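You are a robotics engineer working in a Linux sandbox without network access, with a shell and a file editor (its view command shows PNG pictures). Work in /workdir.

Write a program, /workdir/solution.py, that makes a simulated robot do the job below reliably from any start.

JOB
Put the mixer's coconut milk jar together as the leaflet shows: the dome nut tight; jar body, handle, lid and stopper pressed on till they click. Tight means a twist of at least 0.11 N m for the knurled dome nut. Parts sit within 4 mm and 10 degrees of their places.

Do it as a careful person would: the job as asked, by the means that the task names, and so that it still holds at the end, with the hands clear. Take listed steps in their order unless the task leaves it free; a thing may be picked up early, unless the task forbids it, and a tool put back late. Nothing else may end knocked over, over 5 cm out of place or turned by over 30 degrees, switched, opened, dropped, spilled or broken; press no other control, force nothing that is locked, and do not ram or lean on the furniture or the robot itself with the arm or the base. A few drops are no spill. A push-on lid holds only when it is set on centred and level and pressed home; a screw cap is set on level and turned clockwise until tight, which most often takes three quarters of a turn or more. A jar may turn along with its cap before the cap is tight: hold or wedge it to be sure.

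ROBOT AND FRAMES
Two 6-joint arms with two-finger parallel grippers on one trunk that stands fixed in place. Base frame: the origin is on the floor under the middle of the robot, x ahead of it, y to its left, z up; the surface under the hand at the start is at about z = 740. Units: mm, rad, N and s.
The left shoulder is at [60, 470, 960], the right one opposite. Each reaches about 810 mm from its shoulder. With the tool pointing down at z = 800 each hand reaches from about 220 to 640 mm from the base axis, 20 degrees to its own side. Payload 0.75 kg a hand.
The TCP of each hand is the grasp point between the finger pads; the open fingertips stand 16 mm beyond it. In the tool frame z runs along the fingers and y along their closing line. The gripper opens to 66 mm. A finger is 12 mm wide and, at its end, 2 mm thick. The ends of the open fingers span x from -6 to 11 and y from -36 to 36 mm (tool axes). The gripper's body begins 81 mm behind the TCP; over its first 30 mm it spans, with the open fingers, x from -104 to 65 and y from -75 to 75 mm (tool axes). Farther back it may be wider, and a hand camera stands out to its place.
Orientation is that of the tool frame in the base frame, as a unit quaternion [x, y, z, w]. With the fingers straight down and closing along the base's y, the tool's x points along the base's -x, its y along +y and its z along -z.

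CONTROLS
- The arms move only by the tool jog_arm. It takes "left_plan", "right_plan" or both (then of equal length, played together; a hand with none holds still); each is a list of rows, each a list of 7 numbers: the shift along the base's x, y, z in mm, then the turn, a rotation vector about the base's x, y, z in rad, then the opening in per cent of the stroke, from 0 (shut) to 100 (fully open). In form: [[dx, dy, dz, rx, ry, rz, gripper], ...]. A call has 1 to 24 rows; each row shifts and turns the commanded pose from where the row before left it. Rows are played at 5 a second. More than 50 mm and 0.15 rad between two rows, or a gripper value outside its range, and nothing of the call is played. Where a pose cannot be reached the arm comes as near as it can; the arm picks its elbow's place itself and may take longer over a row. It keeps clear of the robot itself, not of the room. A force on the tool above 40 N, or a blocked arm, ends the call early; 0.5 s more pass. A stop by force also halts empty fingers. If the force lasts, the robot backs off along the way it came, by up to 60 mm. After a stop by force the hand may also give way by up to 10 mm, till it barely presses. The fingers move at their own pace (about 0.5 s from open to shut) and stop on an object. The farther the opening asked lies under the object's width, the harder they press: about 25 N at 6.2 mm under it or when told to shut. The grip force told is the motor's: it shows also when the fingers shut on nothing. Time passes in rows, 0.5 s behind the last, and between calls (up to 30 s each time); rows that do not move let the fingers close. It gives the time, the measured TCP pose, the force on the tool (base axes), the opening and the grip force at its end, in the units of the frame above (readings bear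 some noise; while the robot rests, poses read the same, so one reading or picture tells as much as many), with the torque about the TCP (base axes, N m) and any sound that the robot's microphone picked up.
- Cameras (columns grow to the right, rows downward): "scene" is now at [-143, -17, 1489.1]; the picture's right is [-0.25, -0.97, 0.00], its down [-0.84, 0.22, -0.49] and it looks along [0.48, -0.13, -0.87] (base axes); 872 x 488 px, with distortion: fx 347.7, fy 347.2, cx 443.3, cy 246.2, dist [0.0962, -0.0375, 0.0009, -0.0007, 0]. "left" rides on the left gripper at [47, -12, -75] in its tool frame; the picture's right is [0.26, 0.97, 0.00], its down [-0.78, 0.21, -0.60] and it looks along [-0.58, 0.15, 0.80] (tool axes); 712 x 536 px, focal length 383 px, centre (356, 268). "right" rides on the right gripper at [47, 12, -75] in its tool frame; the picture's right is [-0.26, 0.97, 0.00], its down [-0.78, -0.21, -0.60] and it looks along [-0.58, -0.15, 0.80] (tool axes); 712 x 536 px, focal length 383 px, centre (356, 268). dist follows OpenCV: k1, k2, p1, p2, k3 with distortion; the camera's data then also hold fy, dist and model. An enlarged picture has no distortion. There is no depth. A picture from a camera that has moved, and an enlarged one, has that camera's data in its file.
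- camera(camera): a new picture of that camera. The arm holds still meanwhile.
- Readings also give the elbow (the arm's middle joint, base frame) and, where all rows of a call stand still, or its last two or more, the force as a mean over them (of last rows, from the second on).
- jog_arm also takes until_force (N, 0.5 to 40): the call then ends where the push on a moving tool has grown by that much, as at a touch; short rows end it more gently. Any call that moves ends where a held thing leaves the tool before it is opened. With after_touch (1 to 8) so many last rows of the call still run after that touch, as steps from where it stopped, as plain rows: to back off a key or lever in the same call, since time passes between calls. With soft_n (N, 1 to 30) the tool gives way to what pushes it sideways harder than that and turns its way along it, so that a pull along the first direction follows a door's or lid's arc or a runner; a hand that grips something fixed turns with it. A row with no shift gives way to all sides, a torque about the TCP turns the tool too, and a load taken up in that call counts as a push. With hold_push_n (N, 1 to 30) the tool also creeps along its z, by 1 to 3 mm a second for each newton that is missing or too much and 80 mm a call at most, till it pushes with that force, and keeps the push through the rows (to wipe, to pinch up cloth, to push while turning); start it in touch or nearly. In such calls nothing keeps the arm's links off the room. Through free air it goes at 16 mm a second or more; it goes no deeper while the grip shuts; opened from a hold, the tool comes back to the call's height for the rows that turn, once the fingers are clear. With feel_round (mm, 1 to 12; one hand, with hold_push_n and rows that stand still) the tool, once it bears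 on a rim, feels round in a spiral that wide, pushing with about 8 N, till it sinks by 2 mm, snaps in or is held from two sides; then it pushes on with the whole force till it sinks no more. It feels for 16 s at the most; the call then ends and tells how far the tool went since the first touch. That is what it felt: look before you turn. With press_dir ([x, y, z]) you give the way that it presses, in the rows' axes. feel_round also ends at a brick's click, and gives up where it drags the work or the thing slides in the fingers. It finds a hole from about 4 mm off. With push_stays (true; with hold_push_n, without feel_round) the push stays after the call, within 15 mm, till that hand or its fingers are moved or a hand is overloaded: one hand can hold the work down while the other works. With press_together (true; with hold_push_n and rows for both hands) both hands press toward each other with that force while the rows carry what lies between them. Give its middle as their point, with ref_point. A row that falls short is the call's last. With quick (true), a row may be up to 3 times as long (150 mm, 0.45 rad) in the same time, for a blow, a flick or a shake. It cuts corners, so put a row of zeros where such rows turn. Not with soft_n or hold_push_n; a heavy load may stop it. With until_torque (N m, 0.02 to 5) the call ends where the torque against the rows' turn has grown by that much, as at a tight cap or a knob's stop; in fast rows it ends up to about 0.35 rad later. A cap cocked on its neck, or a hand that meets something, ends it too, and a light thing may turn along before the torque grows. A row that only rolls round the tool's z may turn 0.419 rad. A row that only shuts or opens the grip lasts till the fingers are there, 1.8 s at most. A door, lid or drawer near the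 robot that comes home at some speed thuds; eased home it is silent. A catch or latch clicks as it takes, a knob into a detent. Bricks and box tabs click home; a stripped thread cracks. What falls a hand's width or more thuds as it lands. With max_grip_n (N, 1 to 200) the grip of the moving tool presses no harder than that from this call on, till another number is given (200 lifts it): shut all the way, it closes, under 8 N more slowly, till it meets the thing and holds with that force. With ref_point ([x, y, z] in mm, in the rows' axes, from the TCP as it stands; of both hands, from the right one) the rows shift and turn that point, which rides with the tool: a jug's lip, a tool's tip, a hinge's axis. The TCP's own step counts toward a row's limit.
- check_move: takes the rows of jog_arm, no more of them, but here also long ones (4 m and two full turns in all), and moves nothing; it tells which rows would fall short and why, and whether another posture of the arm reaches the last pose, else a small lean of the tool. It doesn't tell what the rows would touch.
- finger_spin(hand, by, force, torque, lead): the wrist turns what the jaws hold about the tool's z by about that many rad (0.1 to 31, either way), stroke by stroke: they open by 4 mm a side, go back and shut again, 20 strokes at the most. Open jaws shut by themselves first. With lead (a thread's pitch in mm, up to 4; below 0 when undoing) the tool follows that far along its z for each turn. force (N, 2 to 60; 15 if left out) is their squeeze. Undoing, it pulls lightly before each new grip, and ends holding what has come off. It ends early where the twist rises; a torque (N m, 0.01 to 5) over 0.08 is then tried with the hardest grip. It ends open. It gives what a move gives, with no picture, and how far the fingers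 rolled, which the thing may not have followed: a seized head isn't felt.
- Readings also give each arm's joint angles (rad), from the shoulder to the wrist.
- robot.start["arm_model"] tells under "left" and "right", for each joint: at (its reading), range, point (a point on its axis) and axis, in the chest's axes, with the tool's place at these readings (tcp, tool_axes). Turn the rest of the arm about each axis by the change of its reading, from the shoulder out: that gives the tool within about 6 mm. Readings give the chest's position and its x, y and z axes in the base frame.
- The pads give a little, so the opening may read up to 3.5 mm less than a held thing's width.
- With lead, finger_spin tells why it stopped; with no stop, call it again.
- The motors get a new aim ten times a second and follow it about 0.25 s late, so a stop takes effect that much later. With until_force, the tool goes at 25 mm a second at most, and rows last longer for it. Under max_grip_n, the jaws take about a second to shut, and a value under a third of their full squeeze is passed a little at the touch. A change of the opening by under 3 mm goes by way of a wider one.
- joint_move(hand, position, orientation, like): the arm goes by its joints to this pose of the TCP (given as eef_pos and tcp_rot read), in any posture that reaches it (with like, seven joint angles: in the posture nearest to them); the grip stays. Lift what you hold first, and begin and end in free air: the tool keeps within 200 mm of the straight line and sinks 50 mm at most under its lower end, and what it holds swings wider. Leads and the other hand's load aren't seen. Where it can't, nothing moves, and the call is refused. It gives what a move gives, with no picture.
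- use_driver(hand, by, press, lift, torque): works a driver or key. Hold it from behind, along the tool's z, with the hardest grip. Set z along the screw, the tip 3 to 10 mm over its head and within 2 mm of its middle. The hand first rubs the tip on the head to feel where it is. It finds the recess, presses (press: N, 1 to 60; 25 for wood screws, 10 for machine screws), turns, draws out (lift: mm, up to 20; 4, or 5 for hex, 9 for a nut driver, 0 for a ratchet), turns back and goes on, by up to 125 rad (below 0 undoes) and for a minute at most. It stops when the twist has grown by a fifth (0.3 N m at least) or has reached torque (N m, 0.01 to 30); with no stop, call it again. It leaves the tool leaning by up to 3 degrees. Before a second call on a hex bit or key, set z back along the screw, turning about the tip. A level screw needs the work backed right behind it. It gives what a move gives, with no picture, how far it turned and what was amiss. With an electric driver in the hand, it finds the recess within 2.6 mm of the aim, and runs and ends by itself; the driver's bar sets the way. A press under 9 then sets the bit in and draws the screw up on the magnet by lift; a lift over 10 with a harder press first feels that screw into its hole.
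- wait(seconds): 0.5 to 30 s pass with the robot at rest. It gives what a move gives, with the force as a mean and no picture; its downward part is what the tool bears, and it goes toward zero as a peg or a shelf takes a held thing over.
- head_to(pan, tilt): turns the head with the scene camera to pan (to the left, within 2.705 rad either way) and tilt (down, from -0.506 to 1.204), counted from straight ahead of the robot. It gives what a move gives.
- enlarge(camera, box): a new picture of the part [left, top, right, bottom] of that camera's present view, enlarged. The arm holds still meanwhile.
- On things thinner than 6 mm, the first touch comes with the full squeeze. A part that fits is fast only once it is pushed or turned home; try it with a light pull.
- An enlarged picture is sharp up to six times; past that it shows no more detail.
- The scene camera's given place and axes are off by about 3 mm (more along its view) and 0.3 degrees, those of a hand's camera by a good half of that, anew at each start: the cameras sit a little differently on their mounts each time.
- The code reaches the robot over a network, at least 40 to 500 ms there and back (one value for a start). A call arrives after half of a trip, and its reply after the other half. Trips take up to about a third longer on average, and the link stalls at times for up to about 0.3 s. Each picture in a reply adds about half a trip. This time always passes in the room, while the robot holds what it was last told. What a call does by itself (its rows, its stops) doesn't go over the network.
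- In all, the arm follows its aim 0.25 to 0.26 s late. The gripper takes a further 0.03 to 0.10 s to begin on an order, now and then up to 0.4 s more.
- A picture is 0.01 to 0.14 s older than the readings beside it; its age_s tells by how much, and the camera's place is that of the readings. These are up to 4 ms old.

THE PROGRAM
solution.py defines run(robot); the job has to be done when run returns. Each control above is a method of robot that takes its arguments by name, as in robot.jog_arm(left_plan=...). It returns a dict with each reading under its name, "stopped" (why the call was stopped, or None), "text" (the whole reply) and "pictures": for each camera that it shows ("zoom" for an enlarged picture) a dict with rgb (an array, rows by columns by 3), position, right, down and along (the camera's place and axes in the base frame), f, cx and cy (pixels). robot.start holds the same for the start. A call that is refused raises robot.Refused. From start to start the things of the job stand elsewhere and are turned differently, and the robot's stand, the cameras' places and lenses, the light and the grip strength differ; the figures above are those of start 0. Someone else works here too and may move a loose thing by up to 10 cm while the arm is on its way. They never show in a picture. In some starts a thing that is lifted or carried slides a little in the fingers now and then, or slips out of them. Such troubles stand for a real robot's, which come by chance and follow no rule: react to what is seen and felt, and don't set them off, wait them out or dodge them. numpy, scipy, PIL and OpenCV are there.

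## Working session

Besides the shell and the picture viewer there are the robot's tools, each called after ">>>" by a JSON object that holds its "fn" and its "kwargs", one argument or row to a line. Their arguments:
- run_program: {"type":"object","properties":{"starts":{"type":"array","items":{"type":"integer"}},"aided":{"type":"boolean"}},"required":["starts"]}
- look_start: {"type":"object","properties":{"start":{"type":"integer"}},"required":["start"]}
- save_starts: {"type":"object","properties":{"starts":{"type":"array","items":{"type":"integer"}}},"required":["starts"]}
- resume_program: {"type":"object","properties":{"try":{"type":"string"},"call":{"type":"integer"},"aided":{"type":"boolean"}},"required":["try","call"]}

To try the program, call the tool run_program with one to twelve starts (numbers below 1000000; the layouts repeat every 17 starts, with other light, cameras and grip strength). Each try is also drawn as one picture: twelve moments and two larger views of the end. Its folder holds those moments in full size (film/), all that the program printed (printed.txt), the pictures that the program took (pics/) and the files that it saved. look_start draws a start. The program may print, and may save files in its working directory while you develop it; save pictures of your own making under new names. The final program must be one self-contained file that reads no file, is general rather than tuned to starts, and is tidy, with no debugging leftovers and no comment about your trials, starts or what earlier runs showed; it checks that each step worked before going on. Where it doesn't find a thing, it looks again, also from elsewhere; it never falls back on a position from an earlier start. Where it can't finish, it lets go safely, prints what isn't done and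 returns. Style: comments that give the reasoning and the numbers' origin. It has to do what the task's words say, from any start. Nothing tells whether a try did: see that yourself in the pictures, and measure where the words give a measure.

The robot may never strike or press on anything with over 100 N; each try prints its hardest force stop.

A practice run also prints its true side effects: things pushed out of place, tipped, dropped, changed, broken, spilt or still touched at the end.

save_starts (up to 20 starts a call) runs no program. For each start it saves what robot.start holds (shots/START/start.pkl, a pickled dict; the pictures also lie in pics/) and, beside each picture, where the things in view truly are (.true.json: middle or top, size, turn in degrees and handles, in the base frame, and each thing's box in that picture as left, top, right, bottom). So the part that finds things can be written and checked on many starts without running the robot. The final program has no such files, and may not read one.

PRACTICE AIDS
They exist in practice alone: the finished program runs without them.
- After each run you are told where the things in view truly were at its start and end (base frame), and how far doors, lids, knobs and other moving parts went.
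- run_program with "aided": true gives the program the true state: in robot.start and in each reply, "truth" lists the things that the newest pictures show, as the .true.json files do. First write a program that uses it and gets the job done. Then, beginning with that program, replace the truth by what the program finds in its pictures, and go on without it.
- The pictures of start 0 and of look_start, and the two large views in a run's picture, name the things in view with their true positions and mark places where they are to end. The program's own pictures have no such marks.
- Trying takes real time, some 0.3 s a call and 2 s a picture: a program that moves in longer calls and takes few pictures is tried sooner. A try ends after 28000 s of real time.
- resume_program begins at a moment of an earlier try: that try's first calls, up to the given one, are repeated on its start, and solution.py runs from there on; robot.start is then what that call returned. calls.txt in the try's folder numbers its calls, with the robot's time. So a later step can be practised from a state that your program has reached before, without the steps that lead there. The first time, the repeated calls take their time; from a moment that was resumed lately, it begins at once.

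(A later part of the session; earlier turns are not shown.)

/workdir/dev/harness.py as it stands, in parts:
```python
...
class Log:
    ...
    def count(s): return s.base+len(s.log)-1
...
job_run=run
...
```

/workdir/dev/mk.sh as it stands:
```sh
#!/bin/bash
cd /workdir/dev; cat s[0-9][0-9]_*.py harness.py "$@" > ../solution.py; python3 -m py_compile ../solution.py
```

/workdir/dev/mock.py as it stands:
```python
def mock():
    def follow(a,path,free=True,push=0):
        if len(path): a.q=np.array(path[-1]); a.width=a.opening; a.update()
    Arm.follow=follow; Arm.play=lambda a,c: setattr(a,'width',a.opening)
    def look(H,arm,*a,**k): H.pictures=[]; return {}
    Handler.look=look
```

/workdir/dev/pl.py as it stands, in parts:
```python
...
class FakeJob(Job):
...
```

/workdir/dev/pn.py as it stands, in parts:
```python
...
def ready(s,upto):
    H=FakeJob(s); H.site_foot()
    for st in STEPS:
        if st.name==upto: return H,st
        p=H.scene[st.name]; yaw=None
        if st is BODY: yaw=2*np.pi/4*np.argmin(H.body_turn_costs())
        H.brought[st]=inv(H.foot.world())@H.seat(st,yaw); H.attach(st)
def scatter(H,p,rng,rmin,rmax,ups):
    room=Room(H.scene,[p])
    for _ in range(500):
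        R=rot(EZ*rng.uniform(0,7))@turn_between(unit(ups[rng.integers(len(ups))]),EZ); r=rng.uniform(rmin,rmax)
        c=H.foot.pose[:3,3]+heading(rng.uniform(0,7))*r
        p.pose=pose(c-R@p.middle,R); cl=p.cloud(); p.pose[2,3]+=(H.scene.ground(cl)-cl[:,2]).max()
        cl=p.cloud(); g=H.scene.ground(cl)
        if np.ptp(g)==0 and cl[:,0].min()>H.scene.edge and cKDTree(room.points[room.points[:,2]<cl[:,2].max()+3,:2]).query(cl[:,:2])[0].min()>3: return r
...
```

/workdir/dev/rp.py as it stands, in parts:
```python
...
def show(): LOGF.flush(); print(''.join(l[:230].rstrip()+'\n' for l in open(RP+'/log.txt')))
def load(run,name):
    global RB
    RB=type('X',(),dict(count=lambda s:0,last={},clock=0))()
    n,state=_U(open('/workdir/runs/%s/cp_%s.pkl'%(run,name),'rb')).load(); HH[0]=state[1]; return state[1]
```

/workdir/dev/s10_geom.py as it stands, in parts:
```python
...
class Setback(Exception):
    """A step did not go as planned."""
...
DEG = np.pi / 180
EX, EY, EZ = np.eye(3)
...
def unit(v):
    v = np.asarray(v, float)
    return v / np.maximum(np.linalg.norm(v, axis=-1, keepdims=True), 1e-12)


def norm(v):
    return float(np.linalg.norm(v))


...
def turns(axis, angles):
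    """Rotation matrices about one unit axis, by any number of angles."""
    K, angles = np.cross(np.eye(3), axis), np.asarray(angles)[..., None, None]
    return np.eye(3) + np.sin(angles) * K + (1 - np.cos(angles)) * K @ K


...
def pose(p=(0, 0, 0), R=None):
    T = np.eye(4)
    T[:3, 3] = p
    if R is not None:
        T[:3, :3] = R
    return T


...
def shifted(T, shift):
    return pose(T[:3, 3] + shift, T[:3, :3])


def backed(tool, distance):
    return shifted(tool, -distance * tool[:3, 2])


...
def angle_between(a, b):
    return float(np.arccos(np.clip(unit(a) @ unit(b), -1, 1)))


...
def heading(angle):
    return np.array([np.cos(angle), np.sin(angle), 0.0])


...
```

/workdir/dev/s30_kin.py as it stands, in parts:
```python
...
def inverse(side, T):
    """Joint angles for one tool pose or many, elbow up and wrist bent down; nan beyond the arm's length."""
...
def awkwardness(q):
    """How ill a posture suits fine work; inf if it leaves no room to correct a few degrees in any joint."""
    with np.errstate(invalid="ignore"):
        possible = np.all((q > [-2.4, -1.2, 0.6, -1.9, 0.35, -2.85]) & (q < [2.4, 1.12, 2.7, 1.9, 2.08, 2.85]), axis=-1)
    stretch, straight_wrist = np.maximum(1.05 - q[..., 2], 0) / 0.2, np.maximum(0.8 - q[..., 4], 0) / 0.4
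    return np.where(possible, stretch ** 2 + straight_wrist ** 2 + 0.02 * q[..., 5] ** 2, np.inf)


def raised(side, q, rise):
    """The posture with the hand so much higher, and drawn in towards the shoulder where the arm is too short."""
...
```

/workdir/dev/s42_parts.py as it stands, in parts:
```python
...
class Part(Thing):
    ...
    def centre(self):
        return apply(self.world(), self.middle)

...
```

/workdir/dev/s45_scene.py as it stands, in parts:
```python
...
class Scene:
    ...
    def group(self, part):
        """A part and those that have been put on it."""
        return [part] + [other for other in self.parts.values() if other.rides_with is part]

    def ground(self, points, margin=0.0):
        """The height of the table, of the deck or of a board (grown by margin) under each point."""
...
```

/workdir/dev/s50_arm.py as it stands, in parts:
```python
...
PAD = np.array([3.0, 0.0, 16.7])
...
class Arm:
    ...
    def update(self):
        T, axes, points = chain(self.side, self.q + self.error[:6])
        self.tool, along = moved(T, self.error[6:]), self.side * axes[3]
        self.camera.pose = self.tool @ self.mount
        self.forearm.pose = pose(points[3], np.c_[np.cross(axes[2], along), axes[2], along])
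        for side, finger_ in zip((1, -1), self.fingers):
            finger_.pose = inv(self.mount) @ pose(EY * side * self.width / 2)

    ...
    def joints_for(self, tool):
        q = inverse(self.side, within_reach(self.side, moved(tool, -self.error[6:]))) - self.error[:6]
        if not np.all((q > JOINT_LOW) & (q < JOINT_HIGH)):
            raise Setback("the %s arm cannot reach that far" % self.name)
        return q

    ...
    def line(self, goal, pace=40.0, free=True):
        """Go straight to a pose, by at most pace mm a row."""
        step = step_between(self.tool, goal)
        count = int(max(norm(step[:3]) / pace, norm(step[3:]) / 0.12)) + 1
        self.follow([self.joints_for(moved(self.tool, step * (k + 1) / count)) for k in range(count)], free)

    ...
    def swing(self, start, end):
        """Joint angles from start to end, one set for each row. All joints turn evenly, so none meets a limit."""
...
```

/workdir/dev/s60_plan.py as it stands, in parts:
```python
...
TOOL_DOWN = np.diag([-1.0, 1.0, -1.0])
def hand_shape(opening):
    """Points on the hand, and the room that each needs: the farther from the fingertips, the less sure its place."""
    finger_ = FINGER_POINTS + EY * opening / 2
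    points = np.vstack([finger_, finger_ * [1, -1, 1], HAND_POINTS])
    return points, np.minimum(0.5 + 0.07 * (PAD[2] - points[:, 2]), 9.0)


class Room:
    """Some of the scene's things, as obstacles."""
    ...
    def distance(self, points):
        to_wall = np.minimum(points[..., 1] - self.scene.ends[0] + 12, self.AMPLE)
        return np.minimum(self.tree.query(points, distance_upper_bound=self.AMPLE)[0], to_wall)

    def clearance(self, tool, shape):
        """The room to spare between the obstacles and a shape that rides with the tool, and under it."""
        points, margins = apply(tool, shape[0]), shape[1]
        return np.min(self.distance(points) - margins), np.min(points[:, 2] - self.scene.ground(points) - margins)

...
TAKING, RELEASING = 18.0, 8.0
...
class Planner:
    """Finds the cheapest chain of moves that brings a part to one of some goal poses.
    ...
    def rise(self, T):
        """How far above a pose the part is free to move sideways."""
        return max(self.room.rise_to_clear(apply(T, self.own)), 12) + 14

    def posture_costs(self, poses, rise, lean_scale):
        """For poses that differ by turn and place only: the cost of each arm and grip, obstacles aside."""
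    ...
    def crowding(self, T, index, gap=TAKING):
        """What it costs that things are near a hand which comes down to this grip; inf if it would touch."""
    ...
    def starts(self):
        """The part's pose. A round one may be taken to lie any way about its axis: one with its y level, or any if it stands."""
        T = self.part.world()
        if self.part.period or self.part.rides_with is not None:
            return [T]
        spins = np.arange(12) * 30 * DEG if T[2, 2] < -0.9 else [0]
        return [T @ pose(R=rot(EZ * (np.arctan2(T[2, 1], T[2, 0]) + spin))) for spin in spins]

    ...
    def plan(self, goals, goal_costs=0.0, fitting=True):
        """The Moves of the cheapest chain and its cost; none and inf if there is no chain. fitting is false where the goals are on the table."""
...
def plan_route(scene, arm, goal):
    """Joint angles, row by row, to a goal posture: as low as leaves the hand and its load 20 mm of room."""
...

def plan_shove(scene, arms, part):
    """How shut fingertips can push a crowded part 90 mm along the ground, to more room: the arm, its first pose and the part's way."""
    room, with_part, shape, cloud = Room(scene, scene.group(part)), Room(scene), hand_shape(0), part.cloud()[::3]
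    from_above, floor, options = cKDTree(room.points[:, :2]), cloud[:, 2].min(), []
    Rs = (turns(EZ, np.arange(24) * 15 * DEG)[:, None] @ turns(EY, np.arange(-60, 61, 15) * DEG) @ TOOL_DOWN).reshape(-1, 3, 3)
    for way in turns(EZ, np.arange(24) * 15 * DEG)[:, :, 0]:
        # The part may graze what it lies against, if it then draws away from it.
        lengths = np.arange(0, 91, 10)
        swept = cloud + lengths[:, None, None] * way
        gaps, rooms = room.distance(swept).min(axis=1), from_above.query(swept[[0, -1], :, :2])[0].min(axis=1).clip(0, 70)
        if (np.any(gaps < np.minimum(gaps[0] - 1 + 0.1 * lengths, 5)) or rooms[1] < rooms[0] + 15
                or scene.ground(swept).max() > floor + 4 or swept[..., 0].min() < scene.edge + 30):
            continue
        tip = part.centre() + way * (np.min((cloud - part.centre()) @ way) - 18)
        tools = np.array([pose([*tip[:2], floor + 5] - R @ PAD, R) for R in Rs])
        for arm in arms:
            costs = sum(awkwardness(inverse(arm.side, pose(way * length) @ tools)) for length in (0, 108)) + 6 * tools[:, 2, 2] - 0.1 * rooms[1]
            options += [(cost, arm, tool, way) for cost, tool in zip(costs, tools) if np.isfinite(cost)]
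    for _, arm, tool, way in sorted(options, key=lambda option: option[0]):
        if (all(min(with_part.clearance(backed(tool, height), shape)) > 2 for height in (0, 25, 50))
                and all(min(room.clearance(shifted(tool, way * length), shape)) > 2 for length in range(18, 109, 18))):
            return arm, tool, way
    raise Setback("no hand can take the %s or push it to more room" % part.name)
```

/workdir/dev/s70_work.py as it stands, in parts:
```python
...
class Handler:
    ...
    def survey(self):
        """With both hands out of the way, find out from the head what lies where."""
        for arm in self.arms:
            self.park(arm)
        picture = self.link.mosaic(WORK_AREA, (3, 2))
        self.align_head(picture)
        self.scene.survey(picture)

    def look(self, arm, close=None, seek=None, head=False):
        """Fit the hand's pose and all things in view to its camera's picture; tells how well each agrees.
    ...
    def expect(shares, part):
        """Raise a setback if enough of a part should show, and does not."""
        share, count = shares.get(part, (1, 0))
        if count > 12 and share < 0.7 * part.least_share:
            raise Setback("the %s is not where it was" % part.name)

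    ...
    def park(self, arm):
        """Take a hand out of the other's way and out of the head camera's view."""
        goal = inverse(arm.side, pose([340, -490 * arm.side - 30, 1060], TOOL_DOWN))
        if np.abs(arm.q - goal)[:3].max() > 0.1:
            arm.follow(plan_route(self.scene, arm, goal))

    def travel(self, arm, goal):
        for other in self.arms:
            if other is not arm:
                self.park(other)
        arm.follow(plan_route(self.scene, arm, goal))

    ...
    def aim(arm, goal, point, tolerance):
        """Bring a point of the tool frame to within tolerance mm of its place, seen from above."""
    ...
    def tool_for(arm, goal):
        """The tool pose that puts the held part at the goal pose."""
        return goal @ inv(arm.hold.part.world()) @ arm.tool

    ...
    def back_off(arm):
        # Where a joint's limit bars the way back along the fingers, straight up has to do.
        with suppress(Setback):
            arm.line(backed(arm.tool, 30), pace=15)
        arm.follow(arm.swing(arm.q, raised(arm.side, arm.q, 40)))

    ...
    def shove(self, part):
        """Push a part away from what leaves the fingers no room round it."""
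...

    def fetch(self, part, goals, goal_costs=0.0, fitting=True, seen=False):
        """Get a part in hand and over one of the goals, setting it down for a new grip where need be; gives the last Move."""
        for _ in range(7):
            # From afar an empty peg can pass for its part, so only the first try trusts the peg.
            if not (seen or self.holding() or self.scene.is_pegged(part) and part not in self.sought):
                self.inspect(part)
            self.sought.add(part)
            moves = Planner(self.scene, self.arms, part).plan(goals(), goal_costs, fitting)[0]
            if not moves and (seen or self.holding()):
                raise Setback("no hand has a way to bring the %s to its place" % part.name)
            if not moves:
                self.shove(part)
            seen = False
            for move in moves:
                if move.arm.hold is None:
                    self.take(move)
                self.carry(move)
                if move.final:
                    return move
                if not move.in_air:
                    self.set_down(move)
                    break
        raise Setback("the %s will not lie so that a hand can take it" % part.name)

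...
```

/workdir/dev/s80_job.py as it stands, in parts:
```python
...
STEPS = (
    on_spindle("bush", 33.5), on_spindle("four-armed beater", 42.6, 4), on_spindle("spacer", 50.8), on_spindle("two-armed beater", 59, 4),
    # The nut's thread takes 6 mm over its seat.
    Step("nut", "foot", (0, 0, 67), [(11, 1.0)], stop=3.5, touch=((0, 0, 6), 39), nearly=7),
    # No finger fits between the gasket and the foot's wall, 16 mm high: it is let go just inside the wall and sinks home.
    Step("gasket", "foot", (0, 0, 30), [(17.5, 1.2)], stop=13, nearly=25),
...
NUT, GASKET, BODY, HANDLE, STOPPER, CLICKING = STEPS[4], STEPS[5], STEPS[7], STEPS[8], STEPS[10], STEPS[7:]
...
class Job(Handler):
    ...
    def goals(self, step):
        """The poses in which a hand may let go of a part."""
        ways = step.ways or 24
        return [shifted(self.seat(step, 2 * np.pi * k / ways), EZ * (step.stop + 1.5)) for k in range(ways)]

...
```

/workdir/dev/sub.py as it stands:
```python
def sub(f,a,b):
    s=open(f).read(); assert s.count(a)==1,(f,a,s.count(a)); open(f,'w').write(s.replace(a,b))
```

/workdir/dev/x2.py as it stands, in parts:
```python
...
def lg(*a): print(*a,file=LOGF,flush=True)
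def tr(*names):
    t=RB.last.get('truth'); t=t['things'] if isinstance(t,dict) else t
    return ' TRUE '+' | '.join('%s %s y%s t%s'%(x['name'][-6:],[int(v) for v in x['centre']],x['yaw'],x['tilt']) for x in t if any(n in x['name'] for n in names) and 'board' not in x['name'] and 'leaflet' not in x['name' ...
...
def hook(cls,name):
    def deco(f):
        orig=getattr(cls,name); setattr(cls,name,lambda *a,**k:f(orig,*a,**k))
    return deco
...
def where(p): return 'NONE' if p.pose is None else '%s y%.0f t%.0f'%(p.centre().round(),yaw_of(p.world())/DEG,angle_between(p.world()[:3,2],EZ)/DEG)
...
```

```bash
cd /workdir/dev; cat > /tmp/e.py <<'E'
from sub import sub
s=open('s60_plan.py').read(); a=s.index('def plan_shove(')
s=s[:a]+'''def plan_rake(scene, arms, part):
    """How fingertips laid on a crowded part can draw it along the ground, to more room: the arm, its first pose and the part's way."""
    room, shape, cloud = Room(scene, scene.group(part)), hand_shape(0), part.cloud()[::3]
    from_above, floor, options = cKDTree(room.points[:, :2]), cloud[:, 2].min(), []
    top = cloud[cloud[:, 2] > cloud[:, 2].max() - 1.5]
    tip = top[np.linalg.norm(top - part.centre(), axis=1).argmin()]
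    Rs = (turns(EZ, np.arange(24) * 15 * DEG)[:, None] @ turns(EY, np.arange(-60, 61, 10) * DEG) @ TOOL_DOWN).reshape(-1, 3, 3)
    Rs = (Rs[:, None] @ turns(EZ, np.array([0, 30, -30]) * DEG)).reshape(-1, 3, 3)
    tools = np.array([pose(tip - R @ PAD, R) for R in Rs])
    for way in turns(EZ, np.arange(24) * 15 * DEG)[:, :, 0]:
        lengths = np.arange(0, 81, 10)
        swept = cloud + lengths[:, None, None] * way
        # The part may graze what it lies against, if it then draws away from it.
        gaps = room.distance(swept).min(axis=1)
        free = ((gaps > np.minimum(gaps[0] - 1 + 0.1 * lengths, 5)) & (scene.ground(swept).max(axis=1) < floor + 4)
                & (swept[..., 0].min(axis=1) > scene.edge + 15))
        gains = (from_above.query(swept[..., :2])[0].min(axis=1).clip(0, 70) * np.cumprod(free))
        if gains.max() > gains[0] + 12:
            way = way * lengths[gains.argmax()]
            for arm in arms:
                costs = sum(awkwardness(inverse(arm.side, T)) for T in (tools, pose(way) @ tools)) + 6 * tools[:, 2, 2] - 0.1 * gains.max()
                options += [(cost, arm, k, way) for k, cost in enumerate(costs) if np.isfinite(cost)]
    roomy = [min(min(room.clearance(backed(tool, height), shape)) for height in (0, 25, 50)) > 1 for tool in tools]
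    for _, arm, k, way in sorted(options, key=lambda option: option[0]):
        if roomy[k] and all(min(room.clearance(shifted(tools[k], way * share), shape)) > 1 for share in (0.33, 0.67, 1)):
            return arm, tools[k], way
    raise Setback("no hand can take the %s or draw it to more room" % part.name)
'''
open('s60_plan.py','w').write(s)
E
PYTHONPATH=. python3 /tmp/e.py; cat > /tmp/t4.py <<'E'
import sys; A2=sys.argv[1:]; sys.argv=sys.argv[:1]
exec(open('/workdir/dev/pn.py').read())
def case(s,name,P):
    H=FakeJob(s)
    for n,(T,r) in P.items(): H.scene[n].pose=T; H.scene[n].rides_with=r and H.scene[r]
    return H,H.scene[name],[x for x in STEPS if x.name==name][0]
for name in A2:
  for s,name,P in pickle.load(open('/workdir/dev/crowd_%s.pkl'%name,'rb')):
    H,p,st=case(s,name,P); res=str((p.centre()-H.foot.pose[:3,3]).round())
    for n in range(2):
        try:
            t1=time.time(); a,T,w=plan_rake(H.scene,H.arms,p); res+=' RAKE %s lean %.0f way %s %.0fs'%(a.name,angle_between(T[:3,2],-EZ)/DEG,w.round(),time.time()-t1); p.pose=shifted(p.pose,w)
            plan_route(H.scene,a,a.joints_for(backed(T,50)))
        except Setback as e: res+=' FAIL %s'%str(e)[:20]; break
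        m,c=Planner(H.scene,H.arms,p).plan(H.goals(st)); res+=' %.0f %d'%(c,len(m))
        if m: break
    print(s,name,res,flush=True)
E
export OMP_NUM_THREADS=1; (RP=/tmp/rp1 timeout 560 python3 /tmp/t4.py stopper > /tmp/o1 2>&1 & RP=/tmp/rp2 timeout 560 python3 /tmp/t4.py handle nut > /tmp/o2 2>&1; wait); cat /tmp/o1 /tmp/o2 | sed 's/  */ /g' | cut -c1-150
```

```text
17 stopper [85. 41. 16.] RAKE left lean 40 way [35. 61. 0.] 7s 31 3
17 stopper [57. 60. 16.] RAKE left lean 30 way [35. 61. 0.] 8s inf 0 FAIL no hand can take the
17 stopper [ 82. -27. 16.] RAKE right lean 30 way [70. 0. 0.] 7s 29 3
19 stopper [73. 42. 16.] RAKE left lean 30 way [58. 16. 0.] 9s inf 0 FAIL no hand can take the
22 stopper [-45. -77. 16.] RAKE right lean 30 way [ -0. -70. 0.] 12s 28 3
22 stopper [72. 41. 16.] RAKE left lean 30 way [58. 16. 0.] 8s inf 0 FAIL no hand can take the
22 stopper [ 59. -54. 16.] RAKE right lean 20 way [ 77. -21. 0.] 10s 24 2
22 stopper [-42. -78. 16.] RAKE right lean 30 way [ -0. -70. 0.] 11s inf 0 FAIL no hand can take the
26 stopper [87. 36. 16.] RAKE left lean 40 way [ 68. -18. 0.] 7s inf 0 FAIL no hand can take the
26 stopper [83. 20. 16.] RAKE right lean 30 way [ 69. -40. 0.] 7s 29 3
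26 stopper [82. 38. 16.] RAKE left lean 30 way [70. 0. 0.] 6s inf 0 FAIL no hand can take the
26 stopper [ 64. -63. 16.] RAKE right lean 10 way [ 68. -18. 0.] 10s 23 2
28 stopper [36. 80. 16.] RAKE left lean 40 way [35. 61. 0.] 11s inf 0 FAIL no hand can take the
28 stopper [-94. -6. 19.] RAKE right lean 50 way [-57. -57. 0.] 12s 14 1
28 stopper [76. 37. 16.] FAIL no hand can take the
28 stopper [73. 31. 16.] FAIL no hand can take the
28 stopper [ 67. -51. 16.] RAKE right lean 30 way [77. 21. 0.] 8s 31 3
31 stopper [-81. -17. 16.] RAKE right lean 50 way [-40. -69. 0.] 11s 24 2
31 stopper [-72. 40. 19.] FAIL no hand can take the
31 stopper [ 75. -51. 16.] RAKE right lean 10 way [ 35. -61. 0.] 6s 28 3
31 stopper [-76. 39. 19.] FAIL no hand can take the
31 stopper [-62. -48. 19.] RAKE right lean 40 way [-49. -49. 0.] 9s 14 1
18 handle [-101. -7. 11.] FAIL no hand can take the
20 handle [68. 86. 11.] RAKE left lean 40 way [14. 14. 0.] 7s inf 0 FAIL no hand can take the
20 handle [90. 51. 11.] FAIL no hand can take the
20 handle [87. 49. 11.] RAKE left lean 40 way [61. 35. 0.] 10s inf 0 FAIL no hand can take the
20 handle [103. 25. 11.] RAKE right lean 50 way [ 68. -18. 0.] 12s 36 3
20 handle [46. 93. 11.] RAKE left lean 20 way [19. 5. 0.] 6s inf 0 RAKE left lean 20 way [50. 0. 0.] 6s 40 4
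29 handle [111. 40. 11.] RAKE left lean 30 way [58. 16. 0.] 6s 25 3
18 nut [72. 35. 12.] RAKE left lean 30 way [80. 0. 0.] 7s 32 3
18 nut [49. 52. 10.] RAKE left lean 20 way [70. 0. 0.] 8s 18 2
18 nut [-70. -32. 10.] RAKE right lean 0 way [-29. -8. 0.] 7s 46 4
18 nut [68. 34. 10.] RAKE left lean 20 way [58. 16. 0.] 7s 45 4
20 nut [46. 58. 10.] RAKE right lean 10 way [ 77. -21. 0.] 6s 37 3
25 nut [-70. -26. 10.] FAIL no hand can take the
25 nut [-71. 31. 10.] FAIL no hand can take the
25 nut [-60. 42. 10.] FAIL no hand can take the
```

```bash
cd /workdir/dev; grep -n "plan_shove\|plan_rake\|def shove" s*.py; cat > /tmp/t5.py <<'E'
import sys; A2=sys.argv[1:]; sys.argv=sys.argv[:1]
exec(open('/workdir/dev/pn.py').read())
rng=np.random.default_rng(2)
for s in map(int,A2):
    H,st=ready(s,'stopper'); p=H.scene['stopper']
    for k in range(7):
        r=scatter(H,p,rng,120,260,[p.ups[1]])
        if r is None: continue
        Pl=Planner(H.scene,H.arms,p); n=[0,0,0]
        for T in Pl.starts():
            c=Pl.posture_costs(T[None],Pl.rise(T),26*DEG)[0].min(0)
            for i in np.flatnonzero(np.isfinite(c)):
                x=c[i]+Pl.crowding(T,i,TAKING); n[0]+=1; n[1]+=not Pl.fouled[i]; n[2]+=np.isfinite(x)
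        m,c=Pl.plan(H.goals(st))
        print(s,(p.centre()-H.foot.pose[:3,3]).round(),where(p),n,'%.0f'%c,[(x.arm.name[0],x.width,round(angle_between((x.start@x.grip)[:3,2],-EZ)/DEG)) for x in m],flush=True)
E
export OMP_NUM_THREADS=1; (RP=/tmp/rp1 timeout 400 python3 /tmp/t5.py 17 22 > /tmp/o1 2>&1 & RP=/tmp/rp2 timeout 400 python3 /tmp/t5.py 26 28 > /tmp/o2 2>&1; wait); cat /tmp/o1 /tmp/o2 | sed 's/np.float64//g; s/np.int64//g; s/  */ /g' | cut -c1-190
```

```text
s60_plan.py:400:def plan_rake(scene, arms, part):
s70_work.py:314:    def shove(self, part):
s70_work.py:316:        arm, tool, way = plan_shove(self.scene, self.arms, part)
17 [135. -89. 28.] [ 534. -209. 768.] y-75 t121 [45, 20, (16)] 22 [('r', (38.0), 31), ('l', (19.6), 12)]
17 [ 77. -189. 28.] [ 476. -309. 768.] y-143 t121 [25, 7, (7)] 25 [('r', (38.0), 11), ('r', (19.6), 16)]
17 [-44. 120. 16.] [355. -0. 756.] y-105 t121 [45, 16, (5)] 28 [('l', (38.0), 9), ('l', (19.6), 41), ('r', (19.6), 33)]
17 [ 99. 172. 16.] [498. 52. 756.] y84 t121 [24, 14, (10)] 20 [('l', (19.6), 41), ('r', (19.6), 33)]
17 [-110. 96. 16.] [289. -24. 756.] y-23 t121 [54, 23, (0)] inf []
17 [ 161. -185. 28.] [ 560. -305. 768.] y25 t121 [15, 4, (4)] 25 [('r', (38.0), 11), ('r', (19.6), 16)]
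17 [100. 90. 16.] [499. -30. 756.] y98 t121 [23, 13, (4)] 21 [('l', (19.6), 41), ('r', (19.6), 33)]
22 [197. -50. 16.] [524. -86. 756.] y27 t121 [12, 5, (5)] 28 [('r', (38.0), 9), ('r', (38.0), 31), ('l', (19.6), 33)]
22 [ 11. 193. 28.] [338. 157. 768.] y-44 t121 [19, 7, (0)] inf []
22 [ 25. -123. 16.] [ 352. -159. 756.] y-140 t121 [25, 6, (0)] inf []
22 [ 223. -104. 16.] [ 550. -140. 756.] y3 t121 [25, 10, (10)] 28 [('r', (38.0), 9), ('r', (38.0), 31), ('l', (19.6), 33)]
22 [110. -54. 16.] [437. -90. 756.] y-135 t121 [18, 4, (0)] inf []
22 [183. 52. 16.] [510. 16. 756.] y69 t121 [12, 5, (5)] 31 [('r', (38.0), 29), ('l', (38.0), 41), ('l', (19.6), 32)]
22 [ -4. 255. 28.] [323. 219. 768.] y23 t121 [52, 23, (17)] 20 [('l', (19.6), 41), ('l', (19.6), 32)]
26 [135. -89. 16.] [ 462. -125. 756.] y-75 t121 [44, 18, (14)] 21 [('r', (38.0), 31), ('l', (19.6), 33)]
26 [ 77. -189. 28.] [ 404. -225. 768.] y-143 t121 [26, 6, (6)] 29 [('r', (38.0), 11), ('r', (38.0), 31), ('l', (19.6), 33)]
26 [ 99. 172. 28.] [426. 136. 768.] y84 t121 [49, 21, (17)] 20 [('l', (38.0), 31), ('l', (19.6), 32)]
26 [ 18. -255. 28.] [ 345. -291. 768.] y74 t121 [48, 22, (21)] 21 [('r', (38.0), 31), ('l', (19.6), 33)]
26 [ 161. -185. 28.] [ 488. -221. 768.] y25 t121 [17, 5, (5)] 22 [('r', (38.0), 21), ('l', (19.6), 33)]
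26 [100. 90. 28.] [427. 54. 768.] y98 t121 [46, 22, (4)] 22 [('l', (38.0), 21), ('l', (19.6), 32)]
26 [ 11. -244. 28.] [ 338. -280. 768.] y-99 t121 [48, 21, (17)] 21 [('r', (38.0), 41), ('l', (19.6), 33)]
28 [197. -50. 16.] [ 650. -206. 756.] y27 t121 [3, 2, (2)] 31 [('r', (38.0), 19), ('l', (38.0), 31), ('r', (19.6), 33)]
28 [ -99. -224. 28.] [ 354. -380. 768.] y-4 t121 [25, 9, (9)] 22 [('r', (38.0), 31), ('r', (19.6), 12)]
28 [ 26. -188. 28.] [ 479. -344. 768.] y153 t121 [53, 23, (23)] 22 [('r', (19.6), 41), ('r', (19.6), 12)]
28 [ 25. -123. 28.] [ 478. -279. 768.] y-140 t121 [26, 8, (2)] 29 [('r', (38.0), 21), ('r', (19.6), 8)]
28 [-138. -216. 28.] [ 315. -372. 768.] y-26 t121 [41, 20, (14)] 22 [('r', (38.0), 31), ('r', (19.6), 12)]
28 [ 35. 174. 16.] [488. 18. 756.] y127 t121 [6, 2, (2)] 21 [('l', (38.0), 31), ('r', (19.6), 33)]
28 [-176. -50. 16.] [ 277. -206. 756.] y-140 t121 [24, 6, (1)] 29 [('r', (38.0), 11), ('l', (38.0), 31), ('r', (19.6), 33)]
```

```bash
cd /workdir/dev; cat > /tmp/e.py <<'E'
from sub import sub
s=open('s70_work.py').read(); a=s.index('    def shove('); b=s.index('    def fetch(')
s=s[:a]+'''    def rake(self, part):
        """Draw a part away from what leaves the fingers no room round it. They grip it better than the table does."""
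        arm, tool, way = plan_rake(self.scene, self.arms, part)
        arm.opening, before = 0, part.centre()
        self.travel(arm, arm.joints_for(backed(tool, 50)))
        self.expect(self.look(arm, close=part, seek=part), part)
        arm.line(backed(shifted(tool, part.centre() - before), 10))
        self.look(arm)
        tool = shifted(tool, part.centre() - before)
        self.aim(arm, backed(tool, 10), PAD, 1.0)
        arm.line(tool, pace=4, free=False)
        arm.follow([arm.joints_for(shifted(tool, way * share)) for share in np.linspace(0, 1, 16)], free=False, push=-EZ * 4)
        self.back_off(arm)
        part.pose = shifted(part.pose, way)
        self.survey()

'''+s[b:]
s=s.replace('self.shove(part)','self.rake(part)')
open('s70_work.py','w').write(s)
sub('s60_plan.py','''        gains = (from_above.query(swept[..., :2])[0].min(axis=1).clip(0, 70) * np.cumprod(free))''','''        gains = from_above.query(swept[..., :2])[0].min(axis=1).clip(0, 100) * np.cumprod(free)''')
E
PYTHONPATH=. python3 /tmp/e.py
cat >> x2.py <<'E'
@hook(Handler,'rake')
def _(o,H,part):
    lg(' RAKE #%d'%RB.count(),where(part),tr(part.name)); o(H,part); lg(' RAKED #%d'%RB.count(),where(part),tr(part.name))
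E
cat > einj.py <<'E'
START=int(os.getcwd().split('start')[-1]); MAXSET[0]=8; RNG=np.random.default_rng(START)
TODO=list({81:['stopper+'],82:['stopper+'],83:['handle+'],84:['nut+'],85:['spacer'],86:['bush'],87:['stopper+'],88:['bush+']}.get(START,[]))
@hook(Handler,'carry')
def _(o,H,m):
    arm=m.arm; name=m.part.name
    if name+'+' in TODO and m.final:
        TODO.remove(name+'+'); o(H,m); c=m.part.centre(); f=H.foot.pose[:3,3]
        out=unit((c-f)*[1,1,0]) if name=='handle' else heading(RNG.uniform(-0.9,0.9))
        r={'stopper':84,'handle':112,'nut':74,'bush':72}[name]
        arm.line(shifted(arm.tool,(f+out*r-c)*[1,1,0]),pace=20); lg(' INJECT drop near',where(m.part))
        arm.grip(m.width+14); arm.follow(arm.swing(arm.q,raised(arm.side,arm.q,30))); arm.grip(0); lg(' after',tr(name))
        raise Setback('injected drop of '+name)
    if name not in TODO: return o(H,m)
    TODO.remove(name); arm.hold=m
    for other in H.arms:
        if other is not arm: H.park(other)
    path=plan_route(H.scene,arm,arm.joints_for(H.tool_for(arm,shifted(m.goal,EZ*m.drop))))
    k=int(min(max(len(path)-5,1),RNG.integers(4,11))); arm.follow(path[:k]); lg(' INJECT drop',where(m.part),'rows',k,len(path))
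    arm.opening=m.width+14; arm.follow(path[k:k+3]); arm.follow(arm.swing(arm.q,raised(arm.side,arm.q,30))); arm.grip(0); lg(' after',tr(name))
    raise Setback('injected drop of '+name)
def main(rb): job_run(rb)
E
cat smoke.py; cat > /tmp/t6.py <<'E'
import sys; sys.argv=sys.argv[:1]
exec(open('/workdir/dev/pn.py').read()); exec(open('/workdir/dev/mock.py').read()); mock()
RB=type('X',(),dict(count=lambda s:0,last={},clock=0))()
s,name,P=pickle.load(open('/workdir/dev/crowd_stopper.pkl','rb'))[0]
H=FakeJob(s)
for n,(T,r) in P.items(): H.scene[n].pose=T; H.scene[n].rides_with=r and H.scene[r]
for a in H.arms: a.force=np.zeros(3)
FakeJob.survey=lambda H:None; H.sought=set(); HH[0]=H
Handler.check_hold=lambda H,a:{}
def grip(a,o): a.opening=o; a.width=o or 19.6; a.update()
Arm.grip=grip
try: Handler.fetch(H,H.scene[name],lambda:H.goals(STOPPER))
except Setback as e: print(e)
show()
E
export OMP_NUM_THREADS=1; (RP=/tmp/rp1 timeout 200 python3 /tmp/t6.py > /tmp/o1 2>&1 & RP=/tmp/rp2 timeout 200 python3 smoke.py 054_start73 > /tmp/o2 2>&1; wait); cut -c1-200 /tmp/o1 | tail -12; cut -c1-170 /tmp/o2 | tail -12
```

```text
import sys; RUN=sys.argv[1]
exec(open('/workdir/dev/rp.py').read())
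R=Replay(RUN); RB=Log(R); RB.count=lambda: R.i
class J2(Job):
    def __init__(s,r): HH[0]=s; super().__init__(r)
try:
    H=J2(RB); H.work(); H.withdraw(); print('OK',H.link.catches)
except Ended as e: print('ended',e,'of',len(R.L))
the fingers missed the stopper
 PLAN stopper 4.8s cost inf
 RAKE #0 [484. -79. 756.] y-68 t121
 RAKED #0 [541. -22. 756.] y-68 t121
 PLAN stopper 6.7s cost 32.9 (l 873 39>39 [501. 168.][ 0.9  0.  -0.5]) (l 639 41>28 [363.  54.][0.8 0.  0.6]) (r 264 33>20 [ 399. -120.])

bush ended 113: camera {'camera': 'right'} of 776
```

```bash
cd /workdir/dev; ./mk.sh x2.py einj.py; rm -rf /workdir/runs/0[0-3]*/pics; df -h /workdir | tail -1
```

```text
/dev/vda        252G   11G   71G  13% /
```

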